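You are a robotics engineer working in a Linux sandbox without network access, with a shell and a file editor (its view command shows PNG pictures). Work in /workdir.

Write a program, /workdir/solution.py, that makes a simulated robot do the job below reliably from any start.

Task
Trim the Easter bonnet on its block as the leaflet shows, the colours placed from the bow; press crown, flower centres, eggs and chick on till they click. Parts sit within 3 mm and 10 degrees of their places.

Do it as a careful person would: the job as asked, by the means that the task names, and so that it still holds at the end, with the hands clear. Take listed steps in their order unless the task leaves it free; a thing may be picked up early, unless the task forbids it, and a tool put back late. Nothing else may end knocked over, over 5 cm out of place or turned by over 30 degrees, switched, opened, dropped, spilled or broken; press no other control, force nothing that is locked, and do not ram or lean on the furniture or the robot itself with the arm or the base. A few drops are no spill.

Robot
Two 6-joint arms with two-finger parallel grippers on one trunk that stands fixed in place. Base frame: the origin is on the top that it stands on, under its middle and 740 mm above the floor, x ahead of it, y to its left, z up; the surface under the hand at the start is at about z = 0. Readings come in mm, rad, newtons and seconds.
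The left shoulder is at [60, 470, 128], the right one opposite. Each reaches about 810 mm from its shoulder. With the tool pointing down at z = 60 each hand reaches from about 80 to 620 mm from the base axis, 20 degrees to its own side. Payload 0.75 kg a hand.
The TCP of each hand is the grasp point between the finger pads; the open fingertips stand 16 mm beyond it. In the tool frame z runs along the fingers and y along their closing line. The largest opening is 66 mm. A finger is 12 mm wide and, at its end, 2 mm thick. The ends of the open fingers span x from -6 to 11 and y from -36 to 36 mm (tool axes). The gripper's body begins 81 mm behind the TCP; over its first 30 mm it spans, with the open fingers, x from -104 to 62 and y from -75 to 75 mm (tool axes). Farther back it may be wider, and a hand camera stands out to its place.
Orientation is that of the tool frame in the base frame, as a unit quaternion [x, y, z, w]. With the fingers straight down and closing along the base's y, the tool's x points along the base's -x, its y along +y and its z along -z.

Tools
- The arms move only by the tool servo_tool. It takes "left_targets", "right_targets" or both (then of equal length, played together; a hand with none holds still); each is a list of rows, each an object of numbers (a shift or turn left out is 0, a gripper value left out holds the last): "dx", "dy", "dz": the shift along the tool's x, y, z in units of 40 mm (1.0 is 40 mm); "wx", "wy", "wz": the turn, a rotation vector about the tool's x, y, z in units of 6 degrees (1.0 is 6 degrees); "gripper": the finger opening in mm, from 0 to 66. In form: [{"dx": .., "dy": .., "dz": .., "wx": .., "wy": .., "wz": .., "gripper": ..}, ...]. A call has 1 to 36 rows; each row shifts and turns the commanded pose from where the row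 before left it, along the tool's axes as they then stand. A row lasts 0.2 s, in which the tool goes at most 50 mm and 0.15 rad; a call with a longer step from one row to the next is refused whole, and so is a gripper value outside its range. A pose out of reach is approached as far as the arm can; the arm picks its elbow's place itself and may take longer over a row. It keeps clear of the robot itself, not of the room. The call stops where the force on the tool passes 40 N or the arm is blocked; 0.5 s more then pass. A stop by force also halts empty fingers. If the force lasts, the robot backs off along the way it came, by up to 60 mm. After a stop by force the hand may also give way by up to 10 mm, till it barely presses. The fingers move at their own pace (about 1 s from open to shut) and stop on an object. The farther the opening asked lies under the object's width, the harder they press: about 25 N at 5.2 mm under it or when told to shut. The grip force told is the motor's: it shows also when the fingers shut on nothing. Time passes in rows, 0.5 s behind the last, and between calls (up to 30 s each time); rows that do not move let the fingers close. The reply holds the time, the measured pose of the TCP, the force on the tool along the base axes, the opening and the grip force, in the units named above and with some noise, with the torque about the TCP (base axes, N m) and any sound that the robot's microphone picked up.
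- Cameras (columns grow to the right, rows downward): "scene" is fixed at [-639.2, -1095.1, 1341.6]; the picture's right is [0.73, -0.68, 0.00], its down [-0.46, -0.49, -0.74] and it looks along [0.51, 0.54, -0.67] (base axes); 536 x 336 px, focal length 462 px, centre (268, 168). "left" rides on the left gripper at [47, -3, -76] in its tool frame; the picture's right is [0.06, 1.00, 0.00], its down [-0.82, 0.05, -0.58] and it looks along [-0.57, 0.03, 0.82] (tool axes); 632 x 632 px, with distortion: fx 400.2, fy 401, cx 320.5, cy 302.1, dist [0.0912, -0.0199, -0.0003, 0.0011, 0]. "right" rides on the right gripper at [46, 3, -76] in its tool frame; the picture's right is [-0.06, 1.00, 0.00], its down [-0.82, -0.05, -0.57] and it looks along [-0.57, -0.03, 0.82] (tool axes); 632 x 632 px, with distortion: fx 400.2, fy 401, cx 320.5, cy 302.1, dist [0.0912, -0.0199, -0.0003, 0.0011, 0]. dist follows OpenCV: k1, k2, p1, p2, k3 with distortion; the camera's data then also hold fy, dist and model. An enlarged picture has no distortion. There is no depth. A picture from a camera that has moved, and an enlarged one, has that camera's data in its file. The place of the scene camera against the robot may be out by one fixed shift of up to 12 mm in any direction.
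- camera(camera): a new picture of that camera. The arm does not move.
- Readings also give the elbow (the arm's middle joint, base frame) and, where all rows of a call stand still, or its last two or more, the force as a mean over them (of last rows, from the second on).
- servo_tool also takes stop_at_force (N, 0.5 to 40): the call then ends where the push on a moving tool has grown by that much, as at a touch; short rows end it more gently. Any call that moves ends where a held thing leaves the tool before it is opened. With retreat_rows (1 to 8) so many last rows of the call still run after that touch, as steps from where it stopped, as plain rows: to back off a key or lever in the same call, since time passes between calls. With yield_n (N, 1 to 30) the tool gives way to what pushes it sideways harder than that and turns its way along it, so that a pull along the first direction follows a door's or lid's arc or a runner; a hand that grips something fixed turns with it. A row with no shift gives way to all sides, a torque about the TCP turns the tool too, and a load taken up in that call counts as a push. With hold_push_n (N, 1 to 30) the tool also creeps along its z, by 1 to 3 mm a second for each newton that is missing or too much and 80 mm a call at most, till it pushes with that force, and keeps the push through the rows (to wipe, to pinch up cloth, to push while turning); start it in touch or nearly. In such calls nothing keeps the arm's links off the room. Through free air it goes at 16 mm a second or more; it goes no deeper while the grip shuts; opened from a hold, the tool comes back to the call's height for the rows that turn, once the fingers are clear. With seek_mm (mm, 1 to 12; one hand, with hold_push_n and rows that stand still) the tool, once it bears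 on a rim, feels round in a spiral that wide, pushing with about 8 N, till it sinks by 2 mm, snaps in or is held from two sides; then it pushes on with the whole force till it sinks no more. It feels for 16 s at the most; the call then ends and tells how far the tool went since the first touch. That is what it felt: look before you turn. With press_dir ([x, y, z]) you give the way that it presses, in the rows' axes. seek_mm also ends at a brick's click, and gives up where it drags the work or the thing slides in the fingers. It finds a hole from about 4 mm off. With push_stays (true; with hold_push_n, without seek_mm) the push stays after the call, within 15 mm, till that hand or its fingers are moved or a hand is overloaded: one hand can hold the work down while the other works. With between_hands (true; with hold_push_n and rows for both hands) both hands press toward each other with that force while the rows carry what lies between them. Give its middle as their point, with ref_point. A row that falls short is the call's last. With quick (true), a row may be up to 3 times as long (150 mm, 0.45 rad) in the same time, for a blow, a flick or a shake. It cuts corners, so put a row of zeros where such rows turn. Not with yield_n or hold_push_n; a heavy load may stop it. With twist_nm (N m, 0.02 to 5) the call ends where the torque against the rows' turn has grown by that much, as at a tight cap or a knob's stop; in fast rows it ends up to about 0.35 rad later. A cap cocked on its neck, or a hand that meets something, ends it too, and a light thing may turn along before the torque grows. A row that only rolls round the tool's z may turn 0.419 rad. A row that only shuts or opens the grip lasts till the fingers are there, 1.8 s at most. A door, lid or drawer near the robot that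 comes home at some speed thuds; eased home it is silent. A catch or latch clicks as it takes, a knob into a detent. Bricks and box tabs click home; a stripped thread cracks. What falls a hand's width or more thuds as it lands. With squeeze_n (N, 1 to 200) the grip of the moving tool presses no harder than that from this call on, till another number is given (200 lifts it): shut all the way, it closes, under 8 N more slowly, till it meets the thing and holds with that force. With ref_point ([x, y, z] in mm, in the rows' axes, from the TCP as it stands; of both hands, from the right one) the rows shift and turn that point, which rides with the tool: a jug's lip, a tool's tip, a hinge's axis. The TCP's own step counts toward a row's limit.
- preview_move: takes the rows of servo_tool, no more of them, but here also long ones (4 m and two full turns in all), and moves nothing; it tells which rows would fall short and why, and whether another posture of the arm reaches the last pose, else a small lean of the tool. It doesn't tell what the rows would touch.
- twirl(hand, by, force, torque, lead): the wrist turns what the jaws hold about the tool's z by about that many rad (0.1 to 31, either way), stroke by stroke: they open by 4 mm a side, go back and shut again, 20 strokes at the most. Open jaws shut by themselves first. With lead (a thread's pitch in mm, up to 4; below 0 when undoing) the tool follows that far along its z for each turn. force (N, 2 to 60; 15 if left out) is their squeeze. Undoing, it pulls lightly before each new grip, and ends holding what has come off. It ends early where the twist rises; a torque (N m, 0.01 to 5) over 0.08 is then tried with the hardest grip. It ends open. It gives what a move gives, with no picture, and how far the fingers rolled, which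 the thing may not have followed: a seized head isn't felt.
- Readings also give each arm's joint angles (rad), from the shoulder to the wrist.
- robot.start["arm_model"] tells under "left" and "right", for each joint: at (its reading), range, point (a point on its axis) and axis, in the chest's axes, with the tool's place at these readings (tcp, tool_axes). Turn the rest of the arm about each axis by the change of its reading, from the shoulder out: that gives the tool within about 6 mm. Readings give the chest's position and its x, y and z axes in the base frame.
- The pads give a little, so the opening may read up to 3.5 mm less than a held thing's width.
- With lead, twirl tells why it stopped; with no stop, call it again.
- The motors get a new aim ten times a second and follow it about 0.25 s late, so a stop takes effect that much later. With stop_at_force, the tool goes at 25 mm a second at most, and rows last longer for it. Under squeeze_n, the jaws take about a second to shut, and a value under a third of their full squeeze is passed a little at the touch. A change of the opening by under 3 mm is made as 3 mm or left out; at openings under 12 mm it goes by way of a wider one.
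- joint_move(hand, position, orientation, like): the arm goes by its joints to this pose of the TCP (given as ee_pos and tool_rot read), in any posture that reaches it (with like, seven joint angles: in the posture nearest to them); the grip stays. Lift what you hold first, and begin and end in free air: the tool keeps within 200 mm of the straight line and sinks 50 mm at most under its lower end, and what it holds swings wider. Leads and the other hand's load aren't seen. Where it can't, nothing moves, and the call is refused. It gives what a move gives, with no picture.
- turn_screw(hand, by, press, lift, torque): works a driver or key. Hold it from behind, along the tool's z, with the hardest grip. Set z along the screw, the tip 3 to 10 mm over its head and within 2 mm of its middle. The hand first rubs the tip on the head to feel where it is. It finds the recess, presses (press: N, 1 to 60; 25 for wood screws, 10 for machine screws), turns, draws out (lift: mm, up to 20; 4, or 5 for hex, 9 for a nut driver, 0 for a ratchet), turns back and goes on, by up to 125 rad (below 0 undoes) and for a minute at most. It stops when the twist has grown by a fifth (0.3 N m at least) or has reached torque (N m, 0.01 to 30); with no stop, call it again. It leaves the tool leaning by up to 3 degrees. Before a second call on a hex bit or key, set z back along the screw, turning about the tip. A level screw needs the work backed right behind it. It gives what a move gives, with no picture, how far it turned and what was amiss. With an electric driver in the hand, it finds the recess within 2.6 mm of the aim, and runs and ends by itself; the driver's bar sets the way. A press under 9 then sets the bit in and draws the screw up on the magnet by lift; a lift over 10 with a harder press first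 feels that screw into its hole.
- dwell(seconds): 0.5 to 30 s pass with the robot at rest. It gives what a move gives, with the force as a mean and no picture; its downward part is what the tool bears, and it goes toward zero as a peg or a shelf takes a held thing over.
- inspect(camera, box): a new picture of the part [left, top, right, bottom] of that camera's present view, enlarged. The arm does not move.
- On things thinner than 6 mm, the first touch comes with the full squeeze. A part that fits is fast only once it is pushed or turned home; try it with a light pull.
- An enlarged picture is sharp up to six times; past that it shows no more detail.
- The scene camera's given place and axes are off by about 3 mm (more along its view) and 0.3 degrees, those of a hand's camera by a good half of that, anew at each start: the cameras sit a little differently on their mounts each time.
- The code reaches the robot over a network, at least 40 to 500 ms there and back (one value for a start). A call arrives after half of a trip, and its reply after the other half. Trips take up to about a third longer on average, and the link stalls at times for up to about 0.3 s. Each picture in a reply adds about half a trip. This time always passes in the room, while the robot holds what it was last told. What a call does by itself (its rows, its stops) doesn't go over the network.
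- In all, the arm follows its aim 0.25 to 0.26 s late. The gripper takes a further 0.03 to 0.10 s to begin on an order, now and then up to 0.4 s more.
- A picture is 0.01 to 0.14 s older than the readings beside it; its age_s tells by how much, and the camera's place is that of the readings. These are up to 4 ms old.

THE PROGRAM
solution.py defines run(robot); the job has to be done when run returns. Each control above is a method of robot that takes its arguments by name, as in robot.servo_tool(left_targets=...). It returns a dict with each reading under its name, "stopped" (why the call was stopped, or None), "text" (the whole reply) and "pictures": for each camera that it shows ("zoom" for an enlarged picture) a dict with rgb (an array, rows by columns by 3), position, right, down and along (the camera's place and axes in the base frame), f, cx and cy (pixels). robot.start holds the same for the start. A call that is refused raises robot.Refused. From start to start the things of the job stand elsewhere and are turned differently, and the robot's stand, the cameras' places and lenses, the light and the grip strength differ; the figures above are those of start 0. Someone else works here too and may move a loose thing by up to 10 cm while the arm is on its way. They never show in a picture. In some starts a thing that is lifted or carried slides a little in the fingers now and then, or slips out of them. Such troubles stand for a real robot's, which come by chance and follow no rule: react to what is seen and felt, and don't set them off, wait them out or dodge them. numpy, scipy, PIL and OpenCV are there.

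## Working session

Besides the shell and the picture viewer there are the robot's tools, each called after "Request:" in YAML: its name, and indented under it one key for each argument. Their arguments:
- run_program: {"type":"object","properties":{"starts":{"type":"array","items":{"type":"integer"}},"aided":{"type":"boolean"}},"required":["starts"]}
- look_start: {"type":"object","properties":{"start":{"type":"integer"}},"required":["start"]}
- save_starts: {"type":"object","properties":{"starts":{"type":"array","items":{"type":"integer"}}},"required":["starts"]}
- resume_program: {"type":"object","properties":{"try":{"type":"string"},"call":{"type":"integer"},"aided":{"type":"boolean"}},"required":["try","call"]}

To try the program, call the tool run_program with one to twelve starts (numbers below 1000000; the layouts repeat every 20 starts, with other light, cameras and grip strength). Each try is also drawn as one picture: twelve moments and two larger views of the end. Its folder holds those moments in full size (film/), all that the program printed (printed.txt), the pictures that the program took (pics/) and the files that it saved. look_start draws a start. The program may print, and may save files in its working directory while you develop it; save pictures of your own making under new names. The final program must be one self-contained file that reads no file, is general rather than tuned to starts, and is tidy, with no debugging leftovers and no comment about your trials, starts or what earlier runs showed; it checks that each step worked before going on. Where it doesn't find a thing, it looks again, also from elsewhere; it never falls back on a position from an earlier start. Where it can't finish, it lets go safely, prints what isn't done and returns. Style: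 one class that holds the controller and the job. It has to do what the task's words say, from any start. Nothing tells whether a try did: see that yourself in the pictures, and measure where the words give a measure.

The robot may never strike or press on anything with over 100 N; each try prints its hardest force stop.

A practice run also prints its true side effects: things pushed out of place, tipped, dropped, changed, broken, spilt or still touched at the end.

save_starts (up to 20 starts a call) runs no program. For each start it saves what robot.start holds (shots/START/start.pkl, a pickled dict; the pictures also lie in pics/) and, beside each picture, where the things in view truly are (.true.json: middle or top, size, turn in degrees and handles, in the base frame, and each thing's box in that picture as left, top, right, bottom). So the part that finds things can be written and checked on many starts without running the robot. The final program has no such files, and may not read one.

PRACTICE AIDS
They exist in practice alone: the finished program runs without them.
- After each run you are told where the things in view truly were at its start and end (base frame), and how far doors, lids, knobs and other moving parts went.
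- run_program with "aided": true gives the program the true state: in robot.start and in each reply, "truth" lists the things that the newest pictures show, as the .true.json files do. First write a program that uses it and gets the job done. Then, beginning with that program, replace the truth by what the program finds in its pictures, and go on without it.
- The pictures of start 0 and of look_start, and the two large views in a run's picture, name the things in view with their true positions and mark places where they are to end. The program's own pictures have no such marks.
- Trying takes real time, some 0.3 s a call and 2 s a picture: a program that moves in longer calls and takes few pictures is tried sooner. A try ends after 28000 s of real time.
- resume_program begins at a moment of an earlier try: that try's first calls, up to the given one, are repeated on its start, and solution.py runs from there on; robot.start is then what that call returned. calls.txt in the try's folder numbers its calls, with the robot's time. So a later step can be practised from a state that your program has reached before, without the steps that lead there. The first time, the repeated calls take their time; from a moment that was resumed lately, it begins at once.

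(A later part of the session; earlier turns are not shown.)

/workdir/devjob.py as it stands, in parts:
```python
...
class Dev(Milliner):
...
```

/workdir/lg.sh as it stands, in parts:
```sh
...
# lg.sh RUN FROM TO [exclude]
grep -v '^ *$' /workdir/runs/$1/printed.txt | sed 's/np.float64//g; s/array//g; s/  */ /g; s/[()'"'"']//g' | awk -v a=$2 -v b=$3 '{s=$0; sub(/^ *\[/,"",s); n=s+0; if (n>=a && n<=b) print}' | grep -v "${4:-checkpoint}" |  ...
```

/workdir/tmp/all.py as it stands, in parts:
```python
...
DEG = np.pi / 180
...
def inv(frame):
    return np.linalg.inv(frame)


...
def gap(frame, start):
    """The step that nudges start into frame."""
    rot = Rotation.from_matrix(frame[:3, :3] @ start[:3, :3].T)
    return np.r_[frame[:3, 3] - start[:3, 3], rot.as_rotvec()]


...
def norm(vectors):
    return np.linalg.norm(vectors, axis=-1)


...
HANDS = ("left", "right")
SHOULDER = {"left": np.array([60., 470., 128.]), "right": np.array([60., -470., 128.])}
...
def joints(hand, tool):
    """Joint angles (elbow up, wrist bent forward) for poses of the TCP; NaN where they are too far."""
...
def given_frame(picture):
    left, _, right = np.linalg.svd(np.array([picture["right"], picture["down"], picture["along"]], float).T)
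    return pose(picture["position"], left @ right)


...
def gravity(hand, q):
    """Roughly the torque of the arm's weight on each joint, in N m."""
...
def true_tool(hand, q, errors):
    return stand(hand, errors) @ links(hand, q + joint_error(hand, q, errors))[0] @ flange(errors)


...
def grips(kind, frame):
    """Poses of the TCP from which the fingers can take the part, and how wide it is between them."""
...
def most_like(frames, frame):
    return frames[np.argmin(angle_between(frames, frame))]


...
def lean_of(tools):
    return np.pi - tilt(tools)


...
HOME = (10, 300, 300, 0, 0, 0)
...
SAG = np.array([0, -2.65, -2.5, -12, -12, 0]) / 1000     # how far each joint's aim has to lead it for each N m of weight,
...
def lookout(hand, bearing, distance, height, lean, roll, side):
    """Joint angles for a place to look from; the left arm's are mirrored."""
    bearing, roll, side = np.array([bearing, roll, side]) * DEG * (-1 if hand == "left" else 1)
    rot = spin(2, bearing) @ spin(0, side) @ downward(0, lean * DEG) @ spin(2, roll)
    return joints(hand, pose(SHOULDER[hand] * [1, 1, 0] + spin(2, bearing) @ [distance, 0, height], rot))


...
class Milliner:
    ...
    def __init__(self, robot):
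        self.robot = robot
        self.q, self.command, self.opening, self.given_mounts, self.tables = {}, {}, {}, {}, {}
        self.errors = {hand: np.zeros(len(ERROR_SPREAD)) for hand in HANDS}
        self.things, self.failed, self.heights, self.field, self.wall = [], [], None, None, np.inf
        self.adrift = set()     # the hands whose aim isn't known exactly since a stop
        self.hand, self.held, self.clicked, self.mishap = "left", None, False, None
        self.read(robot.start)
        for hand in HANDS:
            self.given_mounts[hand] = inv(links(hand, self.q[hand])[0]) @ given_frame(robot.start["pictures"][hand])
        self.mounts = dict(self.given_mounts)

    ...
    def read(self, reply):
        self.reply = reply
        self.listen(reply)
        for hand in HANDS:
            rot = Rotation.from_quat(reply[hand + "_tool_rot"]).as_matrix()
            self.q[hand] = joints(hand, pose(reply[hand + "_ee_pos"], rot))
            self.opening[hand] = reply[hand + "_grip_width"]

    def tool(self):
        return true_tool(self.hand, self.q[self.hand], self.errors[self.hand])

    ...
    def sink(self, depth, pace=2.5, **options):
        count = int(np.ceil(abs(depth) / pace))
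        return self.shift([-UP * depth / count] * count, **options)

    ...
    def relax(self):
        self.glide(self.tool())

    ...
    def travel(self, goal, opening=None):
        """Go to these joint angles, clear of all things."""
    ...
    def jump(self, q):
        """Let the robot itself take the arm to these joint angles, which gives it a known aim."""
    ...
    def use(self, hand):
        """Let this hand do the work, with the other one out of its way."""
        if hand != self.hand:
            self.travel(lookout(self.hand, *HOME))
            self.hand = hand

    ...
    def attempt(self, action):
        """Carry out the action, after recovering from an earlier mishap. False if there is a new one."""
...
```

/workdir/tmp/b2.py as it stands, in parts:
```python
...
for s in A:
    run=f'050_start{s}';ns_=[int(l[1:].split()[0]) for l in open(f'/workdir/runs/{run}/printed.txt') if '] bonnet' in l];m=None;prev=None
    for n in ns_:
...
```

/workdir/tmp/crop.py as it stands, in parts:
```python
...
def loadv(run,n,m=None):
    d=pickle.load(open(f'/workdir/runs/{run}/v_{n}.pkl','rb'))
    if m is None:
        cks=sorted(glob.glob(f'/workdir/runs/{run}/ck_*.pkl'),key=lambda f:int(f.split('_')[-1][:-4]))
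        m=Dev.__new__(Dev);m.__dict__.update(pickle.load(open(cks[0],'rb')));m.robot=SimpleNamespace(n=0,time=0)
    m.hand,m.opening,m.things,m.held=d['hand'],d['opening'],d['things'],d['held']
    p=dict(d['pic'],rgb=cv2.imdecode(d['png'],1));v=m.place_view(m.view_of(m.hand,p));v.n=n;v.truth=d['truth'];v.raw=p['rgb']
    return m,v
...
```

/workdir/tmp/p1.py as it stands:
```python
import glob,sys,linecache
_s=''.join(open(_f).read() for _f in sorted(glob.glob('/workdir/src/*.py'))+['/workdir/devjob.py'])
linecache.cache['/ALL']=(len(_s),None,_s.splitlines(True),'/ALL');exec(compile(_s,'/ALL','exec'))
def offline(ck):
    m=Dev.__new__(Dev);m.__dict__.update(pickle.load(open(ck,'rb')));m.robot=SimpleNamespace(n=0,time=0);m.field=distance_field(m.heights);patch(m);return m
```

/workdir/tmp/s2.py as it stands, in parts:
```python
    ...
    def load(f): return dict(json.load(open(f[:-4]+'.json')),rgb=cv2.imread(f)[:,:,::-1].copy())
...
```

View /workdir/tmp/m.png

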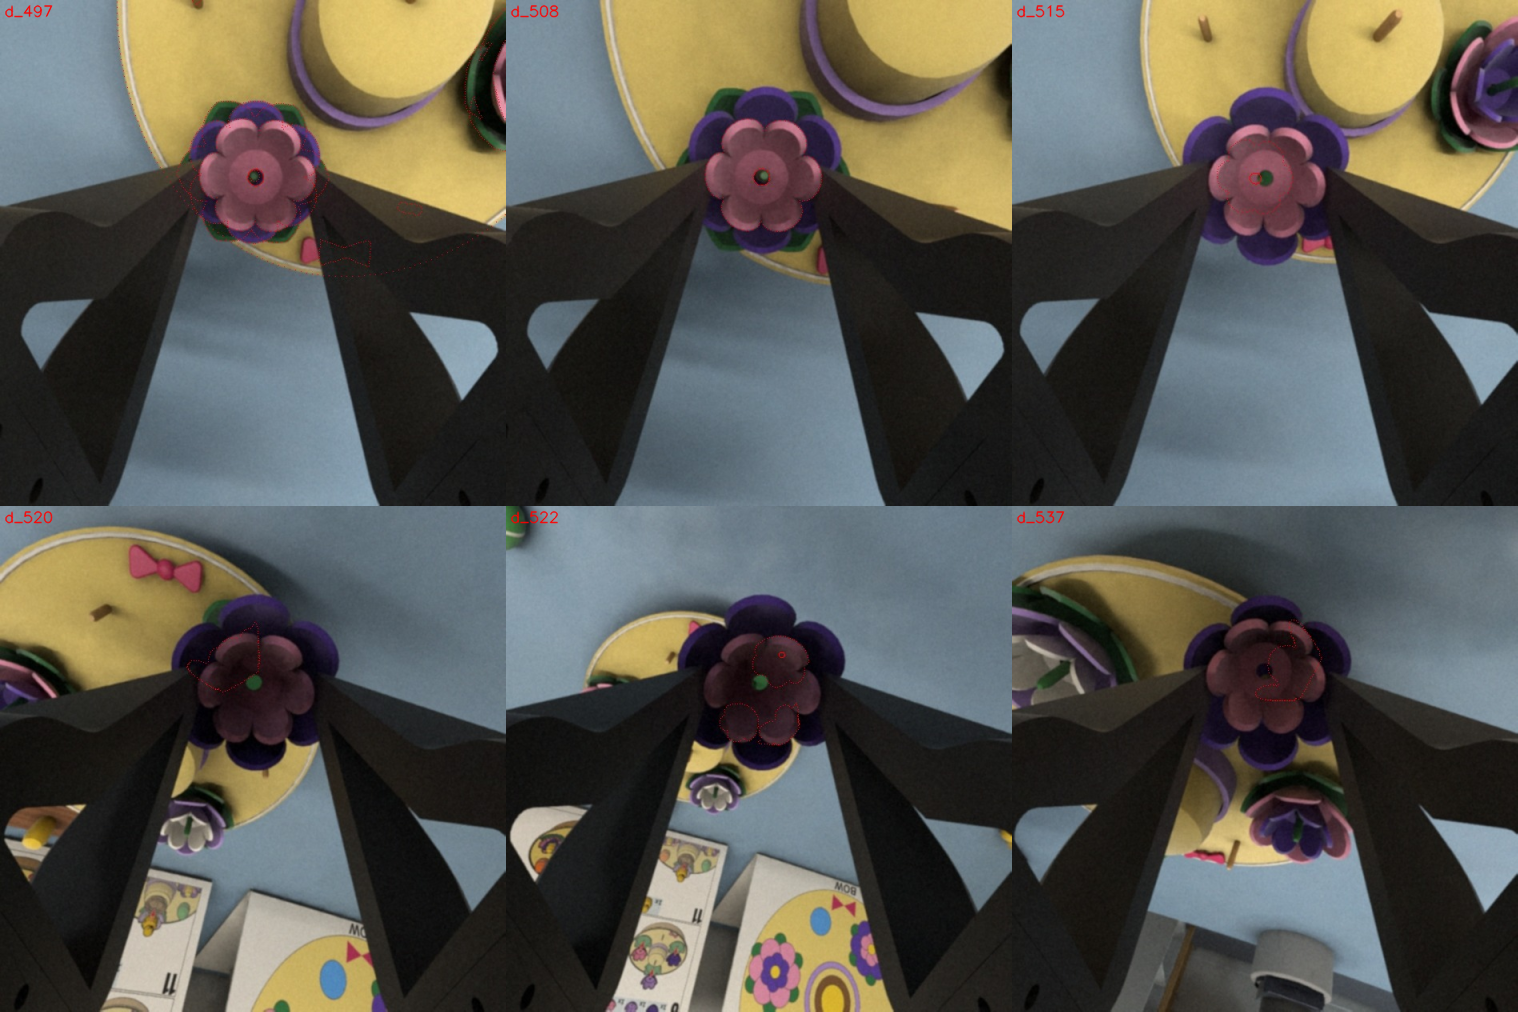

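```bash
cd /workdir; sed -n 505,520p runs/058_start6/calls.txt | cut -c1-260; python - <<'E'
import pickle
exec(open('/workdir/tmp/p1.py').read().split('def offline')[0])
for n in (508,515,517,520,522,537):
    try: v=pickle.load(open(f'/workdir/runs/058_start6/v_{n}.pkl','rb')); print(n,v['opening'],[(t['name'],t['centre'],t.get('tilt')) for t in v['truth'] if 'purple' in str(t) or 'large' in t['name'] or 'small' in t['name']])
    except Exception as e: print(n,e)
E
cat src/20_shapes.py src/45_grips.py
```

```text
505 970.9 s servo_tool
506 972.5 s servo_tool
507 973.2 s servo_tool
508 973.3 s camera
509 974.8 s servo_tool
510 975.8 s servo_tool
511 976.6 s servo_tool
512 978.0 s servo_tool
513 979.1 s servo_tool
514 982.3 s servo_tool
515 982.4 s camera
516 987.0 s servo_tool
517 987.1 s camera
518 995.2 s servo_tool
519 998.0 s servo_tool
520 998.0 s camera
508 {'left': 31.9, 'right': 37.0} [('large pink flower', [353.0, 74.0, 55.0], 0), ('small purple flower', [353.0, 75.0, 58.0], 0), ('large lilac flower', [402.0, 177.0, 55.0], 0), ('small white flower', [403.0, 177.0, 58.0], 0), ('large purple flower', [289.0, 168.0, 55.0], 0), ('small pink flower', [288.0, 169.0, 65.0], 0)]
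515 {'left': 34.2, 'right': 37.0} [('large pink flower', [354.0, 73.0, 55.0], 0), ('small purple flower', [354.0, 74.0, 58.0], 0), ('large lilac flower', [402.0, 177.0, 55.0], 0), ('small white flower', [403.0, 177.0, 58.0], 0), ('large purple flower', [289.0, 167.0, 105.0], 8), ('small pink flower', [289.0, 167.0, 108.0], 8)]
517 {'left': 34.4, 'right': 37.0} [('large pink flower', [354.0, 73.0, 55.0], 0), ('small purple flower', [354.0, 74.0, 58.0], 0), ('large lilac flower', [402.0, 177.0, 55.0], 0), ('small white flower', [403.0, 177.0, 58.0], 0), ('large purple flower', [300.0, 178.0, 109.0], 15), ('small pink flower', [301.0, 179.0, 112.0], 15)]
520 {'left': 35.0, 'right': 37.0} [('large pink flower', [354.0, 73.0, 55.0], 0), ('small purple flower', [354.0, 74.0, 58.0], 0), ('large lilac flower', [402.0, 177.0, 55.0], 0), ('small white flower', [403.0, 177.0, 58.0], 0), ('large purple flower', [274.0, 166.0, 110.0], 12), ('small pink flower', [272.0, 166.0, 113.0], 12)]
522 {'left': 35.0, 'right': 37.0} [('large pink flower', [354.0, 73.0, 55.0], 0), ('small purple flower', [354.0, 74.0, 58.0], 0), ('large lilac flower', [402.0, 177.0, 55.0], 0), ('small white flower', [403.0, 177.0, 58.0], 0), ('large purple flower', [228.0, 147.0, 194.0], 12), ('small pink flower', [227.0, 147.0, 197.0], 12)]
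537 {'left': 35.3, 'right': 37.0} [('large pink flower', [353.0, 74.0, 55.0], 0), ('small purple flower', [354.0, 74.0, 58.0], 0), ('large lilac flower', [402.0, 178.0, 55.0], 0), ('small white flower', [403.0, 178.0, 58.0], 0), ('large purple flower', [423.0, 102.0, 59.0], 25), ('small pink flower', [428.0, 103.0, 60.0], 25)]
# ---------------------------------------------------------------- shapes of the parts
# Each part's frame has its origin in the middle of its underside and z along its bore.


def circle(radius, z, count=48, at=(0, 0)):
    angle = np.arange(count) * 2 * np.pi / count
    return np.c_[at[0] + radius * np.cos(angle), at[1] + radius * np.sin(angle), np.full(count, float(z))]


def lathe(profile, count=36, at=(0, 0)):
    return np.vstack([circle(radius, z, count, at) for radius, z in profile])


def ball(centre, radii):
    return lathe([(np.sin(a), np.cos(a)) for a in np.linspace(0.1, np.pi - 0.1, 12)], 24) * radii + centre


def crease(radius, z, facing=(0, 1)):
    """A circular edge, seen from the side that its face (outward, upward) is turned to."""
    return circle(radius, z), circle(*facing)


def shape(solids, creases, radius, height, period=0., marks=()):
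    """Convex solids by colour (None is the part's own), sharp circles, and the turn that leaves the part alike."""
    return SimpleNamespace(solids=solids, creases=creases, radius=radius, height=height, period=period, marks=marks)


def squashed(form, across, share):
    """The shape pressed to that share of its width along the direction across."""
    press = np.eye(3) - (1 - share) * np.outer(across, across)
    return shape({tint: [solid @ press for solid in solids] for tint, solids in form.solids.items()},
                 [(ring @ press, faces) for ring, faces in form.creases], form.radius, form.height, form.period, form.marks)


def cup(dish, root, slope, length, curl, widths, radius, height):
    """A disc with six petals; the first one points along x."""
    along, inward = np.array([np.cos(slope), 0, np.sin(slope)]), np.array([-np.sin(slope), 0, np.cos(slope)])
    stations = [0.1, 0.3, 0.45, 0.6, 0.72, 0.82, 0.9, 0.96, 1.]
    petal = np.array([[root, side * width, 0] + along * station * length + inward * (layer + curl * (side * width) ** 2)
                      for station, width in zip(stations, widths) for side in (-1, 0, 1) for layer in (0, 0.3)])
    solids = [petal @ spin(2, k * np.pi / 3).T for k in range(6)] + [lathe(dish)]
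    return shape({None: solids}, [crease(2.65, FLOOR)], radius, height, np.pi / 3)


def tube(outer, inner, height):
    stave = np.array([[r * np.cos(a), r * np.sin(a), z] for r in (outer, inner) for a in (-0.11, 0, 0.11)
                      for z in (0, height)])
    staves = [stave @ spin(2, k * np.pi / 15).T for k in range(30)]
    return shape({None: staves}, [crease(inner, height), crease(outer, height)], outer, height)


def pin(angle, foot, top, orbit):
    at = (orbit * np.cos(angle), orbit * np.sin(angle))
    return lathe([(2, foot), (2, top - 2.2), (0.9, top)], 12, at)


def bow_loop(side):
    return np.array([[83.2 + end * half, side * y, z] for end in (-1, 1) for half, y in ((5.4, 10.6), (1.8, 0)) for z in (2, 6.8)])


BLOCK_TOP, SHEET, DECK, FLOOR, CROWN_TOP, ORBIT = 40.2, 2.4, 3., 1.8, 33.1, 66.
STEM_TOP, PEG_TOP, CROWN_PIN_TOP = 25., 19.7, 51.5
HEAD, EYES = np.array([1.9, 0, 31.1]), np.array([[10., -4.7, 34.2], [10., 4.7, 34.2]])
BEAK = np.array([[12., -1.2, 30.4], [12., 0, 30.4], [12., 1.2, 30.4], [13.2, -0.6, 30.2], [13.2, 0.6, 30.2], [14.2, 0, 30]])
SHAPES = {
    "block": shape({None: [lathe([(78, 0), (78, 35.9), (74.4, 39.5)], 120), lathe([(21.1, 40), (21.1, 55), (10, 67)])]},
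                   [crease(76.2, 37.7)], 78., 67.),
    "brim": shape({None: [lathe([(95, 0), (95, SHEET)], 150)], "red": [bow_loop(-1), bow_loop(1)],
                   "darker": [pin((20 + 60 * k) * DEG, 6, STEM_TOP if k % 2 else PEG_TOP, ORBIT) for k in range(6)]},
                  [crease(21, 17.4), crease(23.5, 17.4)], 95., 26., 2 * np.pi),
    "crown": shape({None: [lathe([(27.5, 0), (27.5, 25.4), (25.4, CROWN_TOP)], 60)], "darker": [pin(0, 35, CROWN_PIN_TOP, 0)]},
                   [crease(25.4, CROWN_TOP)], 27.5, 52.),
    "band": tube(31.1, 28.2, 13.1),
    "leaf": cup([(19.5, 0), (22.3, 4.5)], 18.9, 0.739, 15.1, -0.004, [11.4, 11, 10.3, 8.9, 7.4, 5.7, 3.9, 2.1, 0.6], 30., 12.),
    "large": cup([(13.5, 0), (17, 6)], 11.5, 0.842, 21.1, 0.004, [8.5, 9, 8.9, 10.3, 9.6, 8.3, 6.6, 4.5, 1.7], 25.5, 17.),
    "small": cup([(8.7, 0), (11, 6)], 8.2, 1.085, 17.9, 0.01, [5.3, 6.4, 5.8, 6.7, 6.2, 5.4, 4.3, 2.9, 1.1], 16.5, 17.),
    "centre": shape({None: [lathe([(6, 0), (7.3, 3.6), (7.8, 9.1), (8.1, 14.9), (7.9, 20.4), (6.6, 24)])]},
                    [crease(6.6, 24), crease(6, 0, (0, -1))], 8., 24.),
    "egg": shape({None: [lathe([(6.5, 0), (10, 3.4), (12.1, 8.1), (12.7, 13.6), (12.1, 18.7), (10.4, 23.8), (8.2, 28.2),
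                                (5.5, 31.6), (0.2, 33.9)])]},
                 [crease(12.5, 13.5, (1, 0)), crease(12.5, 16, (1, 0)), crease(6.5, 0, (0, -1))], 12.7, 34.,
                 marks=[crease(12.5, 14.8, (1, 0))]),
    "nest": shape({None: [lathe([(12, 0), (17.9, 2.5), (21.8, 5.6), (22.4, 8), (19.2, 12.5)])]},
                  [crease(2.7, 2.1), crease(16.8, 12.5)], 22.5, 13.),
    "chick": shape({None: [lathe([(8, 0), (11.3, 3.5), (13.2, 9), (13.9, 15), (11.7, 21), (7, 26)]), ball(HEAD, 9.4),
                           ball([0, 11.9, 14.5], [6.5, 2.2, 4.2]), ball([0, -11.9, 14.5], [6.5, 2.2, 4.2])]},
                   [crease(8, 0, (0, -1))], 13.5, 40., 2 * np.pi)}
RIM = shape({None: SHAPES["brim"].solids[None]}, [], 95., SHEET)
BLOCK_FACE = shape({None: [circle(77, 0)]}, [], 77., 0)
CROWN_HEAD = shape({None: [lathe([(27.5, 13.1), (27.5, 25.4), (25.4, CROWN_TOP)], 60)]}, [], 27.5, CROWN_TOP)
FINGERTIP = np.array([3.7, 0., 17.])    # between the very ends of the fingers, in the tool frame


def finger_section(back):
    """Corners of a finger's cross-section that far back from its end, with y counted from the end's inner face."""
    return np.array([[x, y, FINGERTIP[2] - back] for x in (-1.1 - 0.384 * back, 8.5 + 0.203 * back)
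                     for y in (0.109 * back, 1.8 + 0.435 * back)])


def fingers(opening, backs=(0, 20, 40, 60)):
    finger = np.vstack([finger_section(back) for back in backs]) + [0, opening / 2, 0]
    return shape({None: [finger, finger * [1, -1, 1]]}, [], 0, 0)

# ---------------------------------------------------------------- grips and paths

# Height on the upright part where the pads meet it, how far the fingertips reach past that, and its width there.
GRIPS = {"brim": (11, 6, 47), "crown": (18, 6, 55), "band": (7, 4.5, 62), "nest": (7.5, 4.5, 45), "leaf": (10, 6, 60),
         "large": (13, 4, 51), "small": (16, 3.8, 33), "egg": (13.6, 6, 25.4), "centre": (17, 5, 16), "chick": (15, 5.5, 28)}
NOTCH_GRIPS = {"leaf": (8, 5, 53), "large": (14, 5, 48), "small": (15, 5, 31)}     # for a cup that lies on its face
SOFT = {"leaf": 0.92, "egg": 0.905, "chick": 0.86}    # felt squashes, holes and all: it is pinched to this share of its width
CUPS = ("leaf", "large", "small")
LYING = {"egg": 100 * DEG, "centre": 86 * DEG, "chick": 97 * DEG}    # how far they tilt when they lie on the table
LEANS = np.array([0, 12, -12, 23, -23, 34, -34, 41, -41, 46, -46, 51, -51, 56, -56]) * DEG
MAX_LEAN, SEAT_LEAN, HOVER, WIDEST = 57 * DEG, 25 * DEG, 50., 66.


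def upturned(kind, frame):
    return kind in CUPS and tilt(frame) > 115 * DEG


def grips(kind, frame):
    """Poses of the TCP from which the fingers can take the part, and how wide it is between them."""
    (height, depth, width), axis = GRIPS[kind], frame[:3, 2]
    if upturned(kind, frame):
        ways = [(*frame[:3, :3] @ way, *NOTCH_GRIPS[kind]) for way in circle(1, 0, 12)[1::2]]
    elif kind in CUPS or abs(axis[2]) > 0.8:
        count = 6 if kind in CUPS else 4 if kind == "chick" else 24
        ways = [(*frame[:3, :3] @ way, height, depth, width) for way in circle(1, 0, count)]
    else:
        level, length = np.cross(UP, axis) / norm(axis[:2]), SHAPES[kind].height
        ways = [(*level * side, min(height, 13.6), 4, width) for side in (-1, 1)]
        ways += [(*axis * side, length / 2, 4, length) for side in (-1, 1) if kind in ("egg", "centre")]
    leans = LEANS if kind in ROLLING or tilt(frame) > 0.3 else LEANS[:5]
    ways, lean = np.repeat(ways, len(leans), 0), np.tile(leans, len(ways))
    across, (height, depth, width) = ways[:, :3], ways[:, 3:].T
    rot = spin(2, heading(across) - np.pi / 2) @ spin(0, np.arcsin(np.clip(across[:, 2], -1, 1))) @ downward(0, lean)
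    tips = frame[:3, 3] + axis * height[:, None] + rot[..., 2] * depth[:, None]
    tips[:, 2] = np.maximum(tips[:, 2], max(levels(kind, frame).min(), 0) + 1.5 + 4.8 * np.abs(np.sin(lean)))
    return pose(tips - rot @ FINGERTIP, rot), width


def rides(thing, host):
    """Whether the loose thing lies in or on that cup."""
    off = middle(thing.kind, thing.frame) - middle(host.kind, host.frame)
    return host.kind in CUPS and not thing.step and off[2] > 1 and norm(off[:2]) < SHAPES[host.kind].radius + 4


def tipped(kind, frame, tip, place, yaws):
    """The part brought to that tilt by the shortest way, turned to these headings, and set down at the place."""
    twists = np.arange(6) * np.pi / 3 if upturned(kind, frame) else [heading(frame[2, :3] * [-1, 1, 1])]
    return np.concatenate([rested(kind, place, yaws, tip, twist) for twist in twists])


def variants(kind, frame):
    """The poses in which the part is just as right as in this one."""
    period = SHAPES[kind].period if kind != "brim" and SHAPES[kind].period else np.pi / 12
    return frame @ pose(rot=spin(2, np.arange(round(2 * np.pi / period)) * period))


def most_like(frames, frame):
    return frames[np.argmin(angle_between(frames, frame))]


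def astride(width, spare=8):
    return np.minimum(width + spare, WIDEST)


def leeway(hand, q, wall):
    """How far the arm is from its joints' limits, or (at 250 mm to the rad) from the trunk and the wall on the left."""
    shoulder, way = SHOULDER[hand][:2], np.stack([np.cos(q[..., 0]), np.sin(q[..., 0])], -1)
    elbow = UPPER_ARM[2] * np.sin(q[..., 1])
    wrist = elbow + UPPER_ARM[0] * np.cos(q[..., 1]) + FOREARM * np.sin(q[..., 1] + q[..., 2])
    by_trunk = norm(shoulder + way * np.minimum(-way @ shoulder, wrist)[..., None]) - 75
    by_wall = wall - shoulder[1] - np.maximum(elbow * way[..., 1], wrist * way[..., 1]) - 50
    by_limits = np.minimum(q - JOINT_LOW, JOINT_HIGH - q).min(-1)
    return np.nan_to_num(np.minimum(by_limits, np.minimum(by_trunk, by_wall) / 250), nan=-1)


def lean_of(tools):
    return np.pi - tilt(tools)


def between(start, end, count=9):
    step = gap(end, start)
    return np.array([nudged(start, step * share) for share in np.linspace(0, 1, count)])


def strides(hand, path):
    """How long each step of a joint path is, with turns counted at 330 mm to the rad."""
    tools = links(hand, path)[0]
    return np.maximum(norm(np.diff(tools[:, :3, 3], axis=0)), 330 * angle_between(tools[1:], tools[:-1])) + 1e-6


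def part_points(kind):
    """Points all over the part, close enough together that no pin gets between them."""
    form = SHAPES[kind]
    if kind == "brim":
        return circle(form.radius, 0, 30)
    return lathe([(form.radius * 0.35, 0), (form.radius * 0.7, 0), (form.radius, form.height / 2), (0, form.height)], 10)
```

```bash
cd /workdir; cat tmp/p1.py tmp/crop.py; cat > tmp/g1.py <<'E'
import pickle,re,glob,os,sys
exec(open('/workdir/tmp/p1.py').read())
for run in sorted(glob.glob('/workdir/runs/058_start*')):
    cks=sorted(glob.glob(run+'/ck_*.pkl'),key=lambda f:int(f.split('_')[-1][:-4]))
    ck=pickle.load(open(cks[0],'rb'))
    L=open(run+'/printed.txt').read().replace('np.float64','').split('\n')
    for i,l in enumerate(L):
        m=re.match(r'\[(\d+) \d+s (.)\] gripped (\w+) (\S+) (\S+) (\S+) \[(.*)\]',l)
        if not m: continue
        g=np.array(m[7].split(),float);left=float(m[4])
        if abs(g[2]-left)<2.0: continue
        j=i-1
        while 'refit' not in L[j]: j-=1
        n=int(re.match(r'\[(\d+)',L[j])[1])
        v=pickle.load(open(f'{run}/v_{n}.pkl','rb'));h=v['hand']
        q=joints(h,given_frame(v['pic'])@inv(ck['given_mounts'][h]));tool=true_tool(h,q,ck['errors'][h])
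        th=min((t for t in v['things'] if t.kind==m[3]),key=lambda t:norm(t.frame[:3,3]-tool[:3,3]))
        want=most_like(grips(th.kind,th.frame)[0],tool)
        print(run[-7:],m[1],h[0],m[3],'left',left,'relaxed',gap(tool,want)[:3].round(1),'gripped',g,m[5],'dist',round(norm((tool[:3,3]-SHOULDER[h])[:2])),'lean',round(lean_of(tool)/DEG),'z',round(tool[2,3]))
E
python tmp/g1.py | cut -c1-170; grep -c gripped runs/058_start*/printed.txt | tr '\n' ' '
```

```text
import glob,sys,linecache
_s=''.join(open(_f).read() for _f in sorted(glob.glob('/workdir/src/*.py'))+['/workdir/devjob.py'])
linecache.cache['/ALL']=(len(_s),None,_s.splitlines(True),'/ALL');exec(compile(_s,'/ALL','exec'))
def offline(ck):
    m=Dev.__new__(Dev);m.__dict__.update(pickle.load(open(ck,'rb')));m.robot=SimpleNamespace(n=0,time=0);m.field=distance_field(m.heights);patch(m);return m
__name__='x';exec(open('/workdir/tmp/lay.py').read())
def loadv(run,n,m=None):
    d=pickle.load(open(f'/workdir/runs/{run}/v_{n}.pkl','rb'))
    if m is None:
        cks=sorted(glob.glob(f'/workdir/runs/{run}/ck_*.pkl'),key=lambda f:int(f.split('_')[-1][:-4]))
        m=Dev.__new__(Dev);m.__dict__.update(pickle.load(open(cks[0],'rb')));m.robot=SimpleNamespace(n=0,time=0)
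    m.hand,m.opening,m.things,m.held=d['hand'],d['opening'],d['things'],d['held']
    p=dict(d['pic'],rgb=cv2.imdecode(d['png'],1));v=m.place_view(m.view_of(m.hand,p));v.n=n;v.truth=d['truth'];v.raw=p['rgb']
    return m,v
def crop(v,pt,mm=28,out=256,img=None):
    u=project(v,np.array(pt)[None])[0];r=mm*v.focal[0]/norm(pt-v.frame[:3,3]);s=out/(2*r)
    M=np.array([[s,0,out/2-s*u[0]],[0,s,out/2-s*u[1]]])
    return cv2.warpAffine(v.raw[:,:,::-1].copy() if img is None else img,M,(out,out),flags=cv2.INTER_CUBIC if img is None else cv2.INTER_NEAREST)
def grid(ims,cols,f='/workdir/tmp/m.png'):
    while len(ims)%cols: ims.append(np.zeros_like(ims[0]))
    cv2.imwrite(f,np.vstack([np.hstack(ims[k:k+cols]) for k in range(0,len(ims),cols)]))
def txt(im,t): cv2.putText(im,str(t),(3,13),0,0.42,(0,0,255),1,cv2.LINE_AA);return im
_start0 329 r leaf left 0.28 relaxed [-0.7 -1.2  7.1] gripped [-0.71 -1.26  7.98] 0.0 dist 180 lean 12 z 29
_start0 347 r leaf left -0.03 relaxed [ 0.  -2.7  7. ] gripped [-1.93 -1.14  7.25] 0.0 dist 181 lean 13 z 28
_start0 365 r leaf left -0.62 relaxed [-0.2 -0.9  6.4] gripped [-1.2  -1.68  6.9 ] 0.0 dist 181 lean 12 z 28
_start0 398 r leaf left -0.57 relaxed [-3.3 -1.9  5. ] gripped [-1.9  -0.59  6.21] 0.0 dist 194 lean 3 z 26
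_start1 101 l crown left -0.43 relaxed [-0.2 -0.  -2.6] gripped [ 0.1  -0.39 -2.53] 53.5 dist 585 lean 13 z 27
start13 140 l band left 0.55 relaxed [-0.9  0.  -1.9] gripped [-1.98  0.88 -1.76] 60.5 dist 499 lean 1 z 17
start16 328 l large left -0.42 relaxed [-0.7  0.7 -4.1] gripped [-0.66  0.65 -3.62] 49.4 dist 605 lean 13 z 23
start16 412 l small left 0.98 relaxed [-0.7  1.4 -3.3] gripped [-0.42  1.06 -3.82] 31.8 dist 612 lean 12 z 27
_start2 1220 l nest left 0.56 relaxed [-1.8  0.4  1.9] gripped [-1.48  1.24  2.96] 43.3 dist 325 lean 1 z 22
_start2 1376 l chick left 0.75 relaxed [-2.3  3.5  3.2] gripped [-0.97  2.15  3.09] 22.6 dist 481 lean 1 z 114
_start3 160 l leaf left 0.48 relaxed [ 0.7 -2.   0.3] gripped [ 0.31  0.5  -1.61] 53.4 dist 532 lean 2 z 22
_start3 627 l small left 1.62 relaxed [-0.7 -1.1  3.9] gripped [-0.81 -1.83  6.7 ] 12.2 dist 470 lean 41 z 24
_start3 664 r small left 1.75 relaxed [-5.1  4.9  3.4] gripped [-3.89  6.54  7.8 ] 21.6 dist 492 lean 47 z 17
_start3 696 r small left 2.83 relaxed [4.  9.5 6.1] gripped [4.9  8.66 6.  ] 19.0 dist 501 lean 59 z 24
_start3 1531 l chick left -0.65 relaxed [1.3 0.3 1. ] gripped [ 2.32 -0.78  2.05] 21.4 dist 376 lean 0 z 29
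_start3 1590 l chick left -0.7 relaxed [ 0.3 -0.5  1.3] gripped [ 0.28 -0.42  1.4 ] 21.0 dist 392 lean 2 z 27
_start6 296 l large left 0.17 relaxed [-0.6  0.5 -2.9] gripped [-0.56  0.68 -2.62] 50.1 dist 594 lean 13 z 23
_start6 337 l large left 0.04 relaxed [-0.7 -0.  -2.2] gripped [-0.62 -0.33 -2.19] 49.8 dist 625 lean 24 z 24
_start6 490 l small left 0.59 relaxed [-1.9  0.1 -5.4] gripped [-1.21  0.36 -4.89] 31.9 dist 647 lean 24 z 23
_start9 947 r egg left 0.53 relaxed [-1.3  1.6  2.9] gripped [-0.11  0.8   2.7 ] 19.7 dist 407 lean 42 z 21
runs/058_start0/printed.txt:11 runs/058_start1/printed.txt:19 runs/058_start10/printed.txt:25 runs/058_start13/printed.txt:22 runs/058_start14/printed.txt:10 runs/058_start16/printed.txt:32 runs/058_start17/printed.txt:36 runs/058_start2/printed.txt:35 runs/058_start3/printed.txt:44 runs/058_start5/printed.txt:31 runs/058_start6/printed.txt:13 runs/058_start9/printed.txt:35 
```

```bash
cd /workdir; cat src/10_kin.py; cat exp/g3.py; cat mk.sh
```

```text
"""Trim the Easter bonnet.  Lengths are in mm, angles in rad, poses are 4 x 4 matrices in the base frame."""
from collections import Counter
from itertools import product
from types import SimpleNamespace

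import cv2
import numpy as np
from scipy.spatial.transform import Rotation

DEG = np.pi / 180
UP = np.array([0., 0., 1.])

# ---------------------------------------------------------------- poses


def spin(axis, angle):
    """Rotation matrices about the x, y or z axis (0, 1, 2) for any array of angles."""
    c, s = np.cos(angle), np.sin(angle)
    i, j = (axis + 1) % 3, (axis + 2) % 3
    rot = np.zeros(np.shape(angle) + (3, 3))
    rot[..., axis, axis] = 1
    rot[..., i, i], rot[..., i, j], rot[..., j, i], rot[..., j, j] = c, -s, s, c
    return rot


def pose(pos=(0, 0, 0), rot=np.eye(3)):
    pos = np.asarray(pos, float)
    out = np.zeros(np.broadcast_shapes(pos.shape[:-1], rot.shape[:-2]) + (4, 4))
    out[..., :3, :3], out[..., :3, 3], out[..., 3, 3] = rot, pos, 1
    return out


def inv(frame):
    return np.linalg.inv(frame)


def carry(frame, points):
    return points @ np.swapaxes(frame[..., :3, :3], -1, -2) + frame[..., None, :3, 3]


def shifted(frame, step):
    return pose(frame[..., :3, 3] + step, frame[..., :3, :3])


def turn(vector):
    return cv2.Rodrigues(np.asarray(vector, float))[0]


def nudged(frame, step):
    """The frame shifted by step[:3] and turned about its own origin by step[3:], both in base axes."""
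    return pose(frame[:3, 3] + step[:3], turn(step[3:]) @ frame[:3, :3])


def gap(frame, start):
    """The step that nudges start into frame."""
    rot = Rotation.from_matrix(frame[:3, :3] @ start[:3, :3].T)
    return np.r_[frame[:3, 3] - start[:3, 3], rot.as_rotvec()]


def wrap(angle, period=2 * np.pi):
    return (angle + period / 2) % period - period / 2


def heading(vector):
    return np.arctan2(vector[..., 1], vector[..., 0])


def norm(vectors):
    return np.linalg.norm(vectors, axis=-1)


def unit(vectors):
    return vectors / norm(vectors)[..., None]


def angle_between(frames, frame):
    return np.arccos(np.clip((np.sum(frames[..., :3, :3] * frame[..., :3, :3], (-2, -1)) - 1) / 2, -1, 1))


def tilt(frame):
    return np.arccos(np.clip(frame[..., 2, 2], -1, 1))


def downward(yaw, lean=0.):
    """Tool axes with the fingers down, leaning ahead along the heading yaw, and the camera behind them."""
    return spin(2, yaw) @ spin(1, np.pi - np.asarray(lean))


# ---------------------------------------------------------------- arms

HANDS = ("left", "right")
SHOULDER = {"left": np.array([60., 470., 128.]), "right": np.array([60., -470., 128.])}
UPPER_ARM, FOREARM, HAND_LENGTH = np.array([59.5, 0., 300.]), 300., 199.8
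JOINT_LOW = np.array([-2.9, -1.7, 0.42, -2.9, 0.3, -2.88])
JOINT_HIGH = np.array([2.9, 1.17, 3.0, 2.9, 2.1, 2.88])


def links(hand, q):
    """Pose of the TCP, and each joint's axis and a point on it, at the joint angles q."""
    waist = spin(2, q[..., 0])
    upper = waist @ spin(1, q[..., 1])
    fore = upper @ spin(1, q[..., 2])
    rolled = fore @ spin(2, q[..., 3])
    bent = rolled @ spin(1, q[..., 4])
    elbow = SHOULDER[hand] + upper @ UPPER_ARM
    wrist = elbow + FOREARM * fore[..., 2]
    shoulder = np.broadcast_to(SHOULDER[hand], elbow.shape)
    axes = np.stack([waist[..., 2], waist[..., 1], waist[..., 1], fore[..., 2], rolled[..., 1], bent[..., 2]], -2)
    points = np.stack([shoulder, shoulder, elbow, wrist, wrist, wrist], -2)
    return pose(wrist + HAND_LENGTH * bent[..., 2], bent @ spin(2, q[..., 5])), axes, points


def joints(hand, tool):
    """Joint angles (elbow up, wrist bent forward) for poses of the TCP; NaN where they are too far."""
    wrist = tool[..., :3, 3] - HAND_LENGTH * tool[..., :3, 2] - SHOULDER[hand]
    upper, crank = norm(UPPER_ARM), np.arctan2(UPPER_ARM[0], UPPER_ARM[2])
    cos = (norm(wrist) ** 2 - upper ** 2 - FOREARM ** 2) / (2 * upper * FOREARM)
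    bend = np.arccos(np.where(np.abs(cos) <= 1, cos, np.nan))
    rise = np.arctan2(norm(wrist[..., :2]), wrist[..., 2])
    rise = rise - np.arctan2(FOREARM * np.sin(bend), upper + FOREARM * np.cos(bend))
    rest = np.swapaxes(spin(2, heading(wrist)) @ spin(1, rise + bend), -1, -2) @ tool[..., :3, :3]
    return np.stack([heading(wrist), rise - crank, bend + crank, heading(rest[..., 2]), tilt(rest),
                     np.arctan2(rest[..., 2, 1], -rest[..., 2, 0])], -1)


def run(robot):
    ck=glob.glob('/workdir/runs/055_start*/ck_*');t0=robot.start['time_s']
    m=Dev(robot,[c for c in ck if ('start1/' in c)==(t0<380)][0]);m.robot.cap=t0+700
    ts=[t for t in m.things if t.kind in CUPS and tilt(t.frame)>2.5]
    try:
        for t in ts:
            m.next_part=lambda step:t
            for _ in range(12):
                if t.known==SURE and tilt(t.frame)<.2 and not m.held: break
                m.attempt(m.advance)
            m.failed=[]
    except Cap: pass
    print(' '*3100)
#!/bin/bash
cd /workdir; cat src/*.py devjob.py $1 > solution.py; python -m py_compile solution.py
```

```bash
cd /workdir; grep -n "def gravity" -A14 src/*.py | cut -d- -f3- ; grep -n "def true_tool" -B14 -A30 src/*.py | cut -d- -f3-; ls exp; ls runs | tr '\n' ' '
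```

```text
src/35_detect.py:261:def gravity(hand, q):
    """Roughly the torque of the arm's weight on each joint, in N m."""
    tool, axes, points = links(hand, q)
    masses = [(7.8, 3, points[..., 1, :] * 0.35 + points[..., 2, :] * 0.65),
              (7.4, 3, points[..., 2, :] * 0.45 + points[..., 3, :] * 0.55),
              (8.8, 5, points[..., 3, :] + 80 * tool[..., :3, 2])]
    torque = np.zeros(q.shape)
    for (weight, _, centre), last in zip(masses, (2, 3, 5)):
        moment = np.cross(centre[..., None, :] - points, [0, 0, -weight / 1000])
        torque[..., :last] += np.sum(moment * axes, -1)[..., :last]
    return torque


def joint_error(hand, q, errors):
    return errors[:6] + gravity(hand, q) * [0, errors[6], errors[7], errors[8], errors[8], 0]


def joint_error(hand, q, errors):
    return errors[:6] + gravity(hand, q) * [0, errors[6], errors[7], errors[8], errors[8], 0]


def stand(hand, errors):
    return nudged(pose(SHOULDER[hand]), errors[9:15]) @ pose(-SHOULDER[hand])


def flange(errors):
    return nudged(pose(FINGERTIP), errors[15:]) @ pose(-FINGERTIP)


src/35_detect.py:286:def true_tool(hand, q, errors):
    return stand(hand, errors) @ links(hand, q + joint_error(hand, q, errors))[0] @ flange(errors)


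def true_joints(hand, tool, errors):
    """The joint readings at which the TCP truly has that pose."""
    q = joints(hand, inv(stand(hand, errors)) @ tool @ inv(flange(errors)))
    return q - joint_error(hand, q, errors)


def mount_by_fingers(views, mount, opening):
    """The camera's pose on the tool, put right by where the fingers are in all of these pictures."""
    view = altered(views[0], frame=mount, rgb=np.uint16([np.median(rows, 0) for rows in zip(*(view.rgb for view in views))]))
    return inv(fit([view], fingers(opening), "dark", pose(), [3, 3, 3, 0.001, 0.001, 0.001], (24, 12, 6, 3, 2)).frame) @ mount


def calibrate(sightings, mounts, errors):
    """Both arms' errors, from fits of things that stand on the table and that several pictures show."""
    marks, index = [], []
    for found in sightings:
        near = [k for k, mark in enumerate(marks) if mark.sort == found.sort
                and (COUNT[mark.sort] == 1 or norm(mark.frame[:2, 3] - found.frame[:2, 3]) < 35)]
        index.append(near[0] if near else len(marks))
        marks += [] if near else [found]
    index = np.array(index)
    local = np.array([inv(found.view.frame) @ found.frame for found in sightings])
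    q = np.array([found.view.q for found in sightings])
    left = np.array([found.view.hand == "left" for found in sightings])
    period = np.array([np.pi / 3 * (SHAPES[found.sort[0]].period == np.pi / 3) for found in sightings])
    roots = []
    for found, turns in zip(sightings, period):
base.py
c1.py
e1.py
e10.py
e11.py
e12.py
e13.py
e14.py
e15.py
e16.py
e17.py
e18.py
e19.py
e2.py
e20.py
e21.py
e22.py
e23.py
e3.py
e4.py
e5.py
e6.py
e7.py
e8.py
e9.py
full.py
g1.py
g2.py
g3.py
r.py
sag.py
sv.py
vis.py
x.py
002_start1 003_start1 004_start1 005_start1 006_start1 007_start1 007_start13 008_start1 008_start13 008_start15 008_start5 009_start10 009_start16 010_start0 010_start1 010_start2 010_start3 010_start4 010_start5 010_start6 010_start7 010_start8 010_start9 011_start7 011_start8 012_start7 013_start10 014_start1 014_start4 015_start1 016_start1 017_start1 018_start1 019_start1 020_start1 020_start5 021_start1 021_start4 022_start2 023_start1 024_start2 025_start2 026_start2 026_start23 027_start2 027_start23 028_start2 029_start1 030_start1 031_start1 032_start1 033_start1 034_start1 035_start1 036_start1 037_start1 038_start1 039_start1 040_start1 041_start1 042_start0 042_start2 042_start3 043_start10 043_start11 043_start12 043_start13 043_start14 043_start15 043_start16 043_start17 043_start18 043_start19 043_start8 043_start9 044_start0 044_start1 044_start2 044_start3 044_start4 044_start5 044_start6 044_start7 049_start0 049_start12 049_start15 049_start18 049_start2 049_start5 050_start0 050_start11 050_start12 050_start14 050_start15 050_start18 050_start19 050_start2 050_start3 050_start4 050_start7 050_start8 051_start0 051_start15 051_start2 051_start3 051_start4 051_start8 052_start1 052_start4 052_start6 052_start9 053_start1 053_start4 053_start9 054_start4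 054_start9 055_start1 055_start6 056_start1 057_start1 058_start0 058_start1 058_start10 058_start13 058_start14 058_start16 058_start17 058_start2 058_start3 058_start5 058_start6 058_start9 
```

```bash
cd /workdir; cat > exp/h1.py <<'E'
def ck_for(robot,run='058'):
    for d in glob.glob(f'/workdir/runs/{run}_start*'):
        p=pickle.load(open(f'/workdir/shots/{d.split("start")[-1]}/start.pkl','rb'))
        if norm(np.array(p['right_ee_pos'])-robot.start['right_ee_pos'])<2 and norm(np.array(p['left_ee_pos'])-robot.start['left_ee_pos'])<2:
            return sorted(glob.glob(d+'/ck_*.pkl'),key=lambda f:int(f.split('_')[-1][:-4]))[0]
def run(robot):
    m=Dev(robot,ck_for(robot));m.robot.cap=900;out=[]
    for m.hand in HANDS[::-1]: m.jump(lookout(m.hand,*HOME))
    for hand in HANDS:
        m.use(hand)
        for dist,lean,b in ((165,0,30),(185,12,10),(220,0,20),(300,0,20),(400,0,40),(500,0,55),(560,12,60),(610,12,62),(650,24,65)):
            q=lookout(hand,b,dist,135,lean,0,0)
            if not m.attempt(lambda:m.travel(q)): continue
            def rec(tag):
                a=joints(hand,m.command[hand]);out.append((hand,dist,tag,q,a,m.q[hand].copy(),m.reply[hand+'_force']))
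                print(hand,dist,tag,'z',round(m.reply[hand+'_ee_pos'][2],1),'aim-q',((a-m.q[hand])*1000).round(1),'model',(SAG*gravity(hand,m.q[hand])*1000).round(1),m.reply[hand+'_force'])
            print('goal-q',((q-m.q[hand])*1000).round(1));rec('travel')
            m.sink(20);rec('down');m.relax();rec('relax');m.relax();rec('relax2');m.sink(-25);rec('up');m.relax();rec('relax')
    pickle.dump(out,open('out.pkl','wb'))
    print(' '*3100)
E
ls shots | tr '\n' ' '; ./mk.sh exp/h1.py
```

```text
0 1 10 1000 1001 1002 1003 1004 1005 1006 1007 1008 1009 1010 1011 1012 1013 1014 1015 1016 1017 1018 1019 1020 1021 1022 1023 1024 1025 1026 1027 1028 1029 1030 1031 1032 1033 1034 1035 1036 1037 1038 1039 1040 1041 1042 1043 1044 1045 1046 1047 1048 1049 1050 1051 1052 1053 1054 1055 1056 1057 1058 1059 11 12 13 14 15 16 17 18 19 2 3 34 4 5 54 6 7 74 8 9 94 
```

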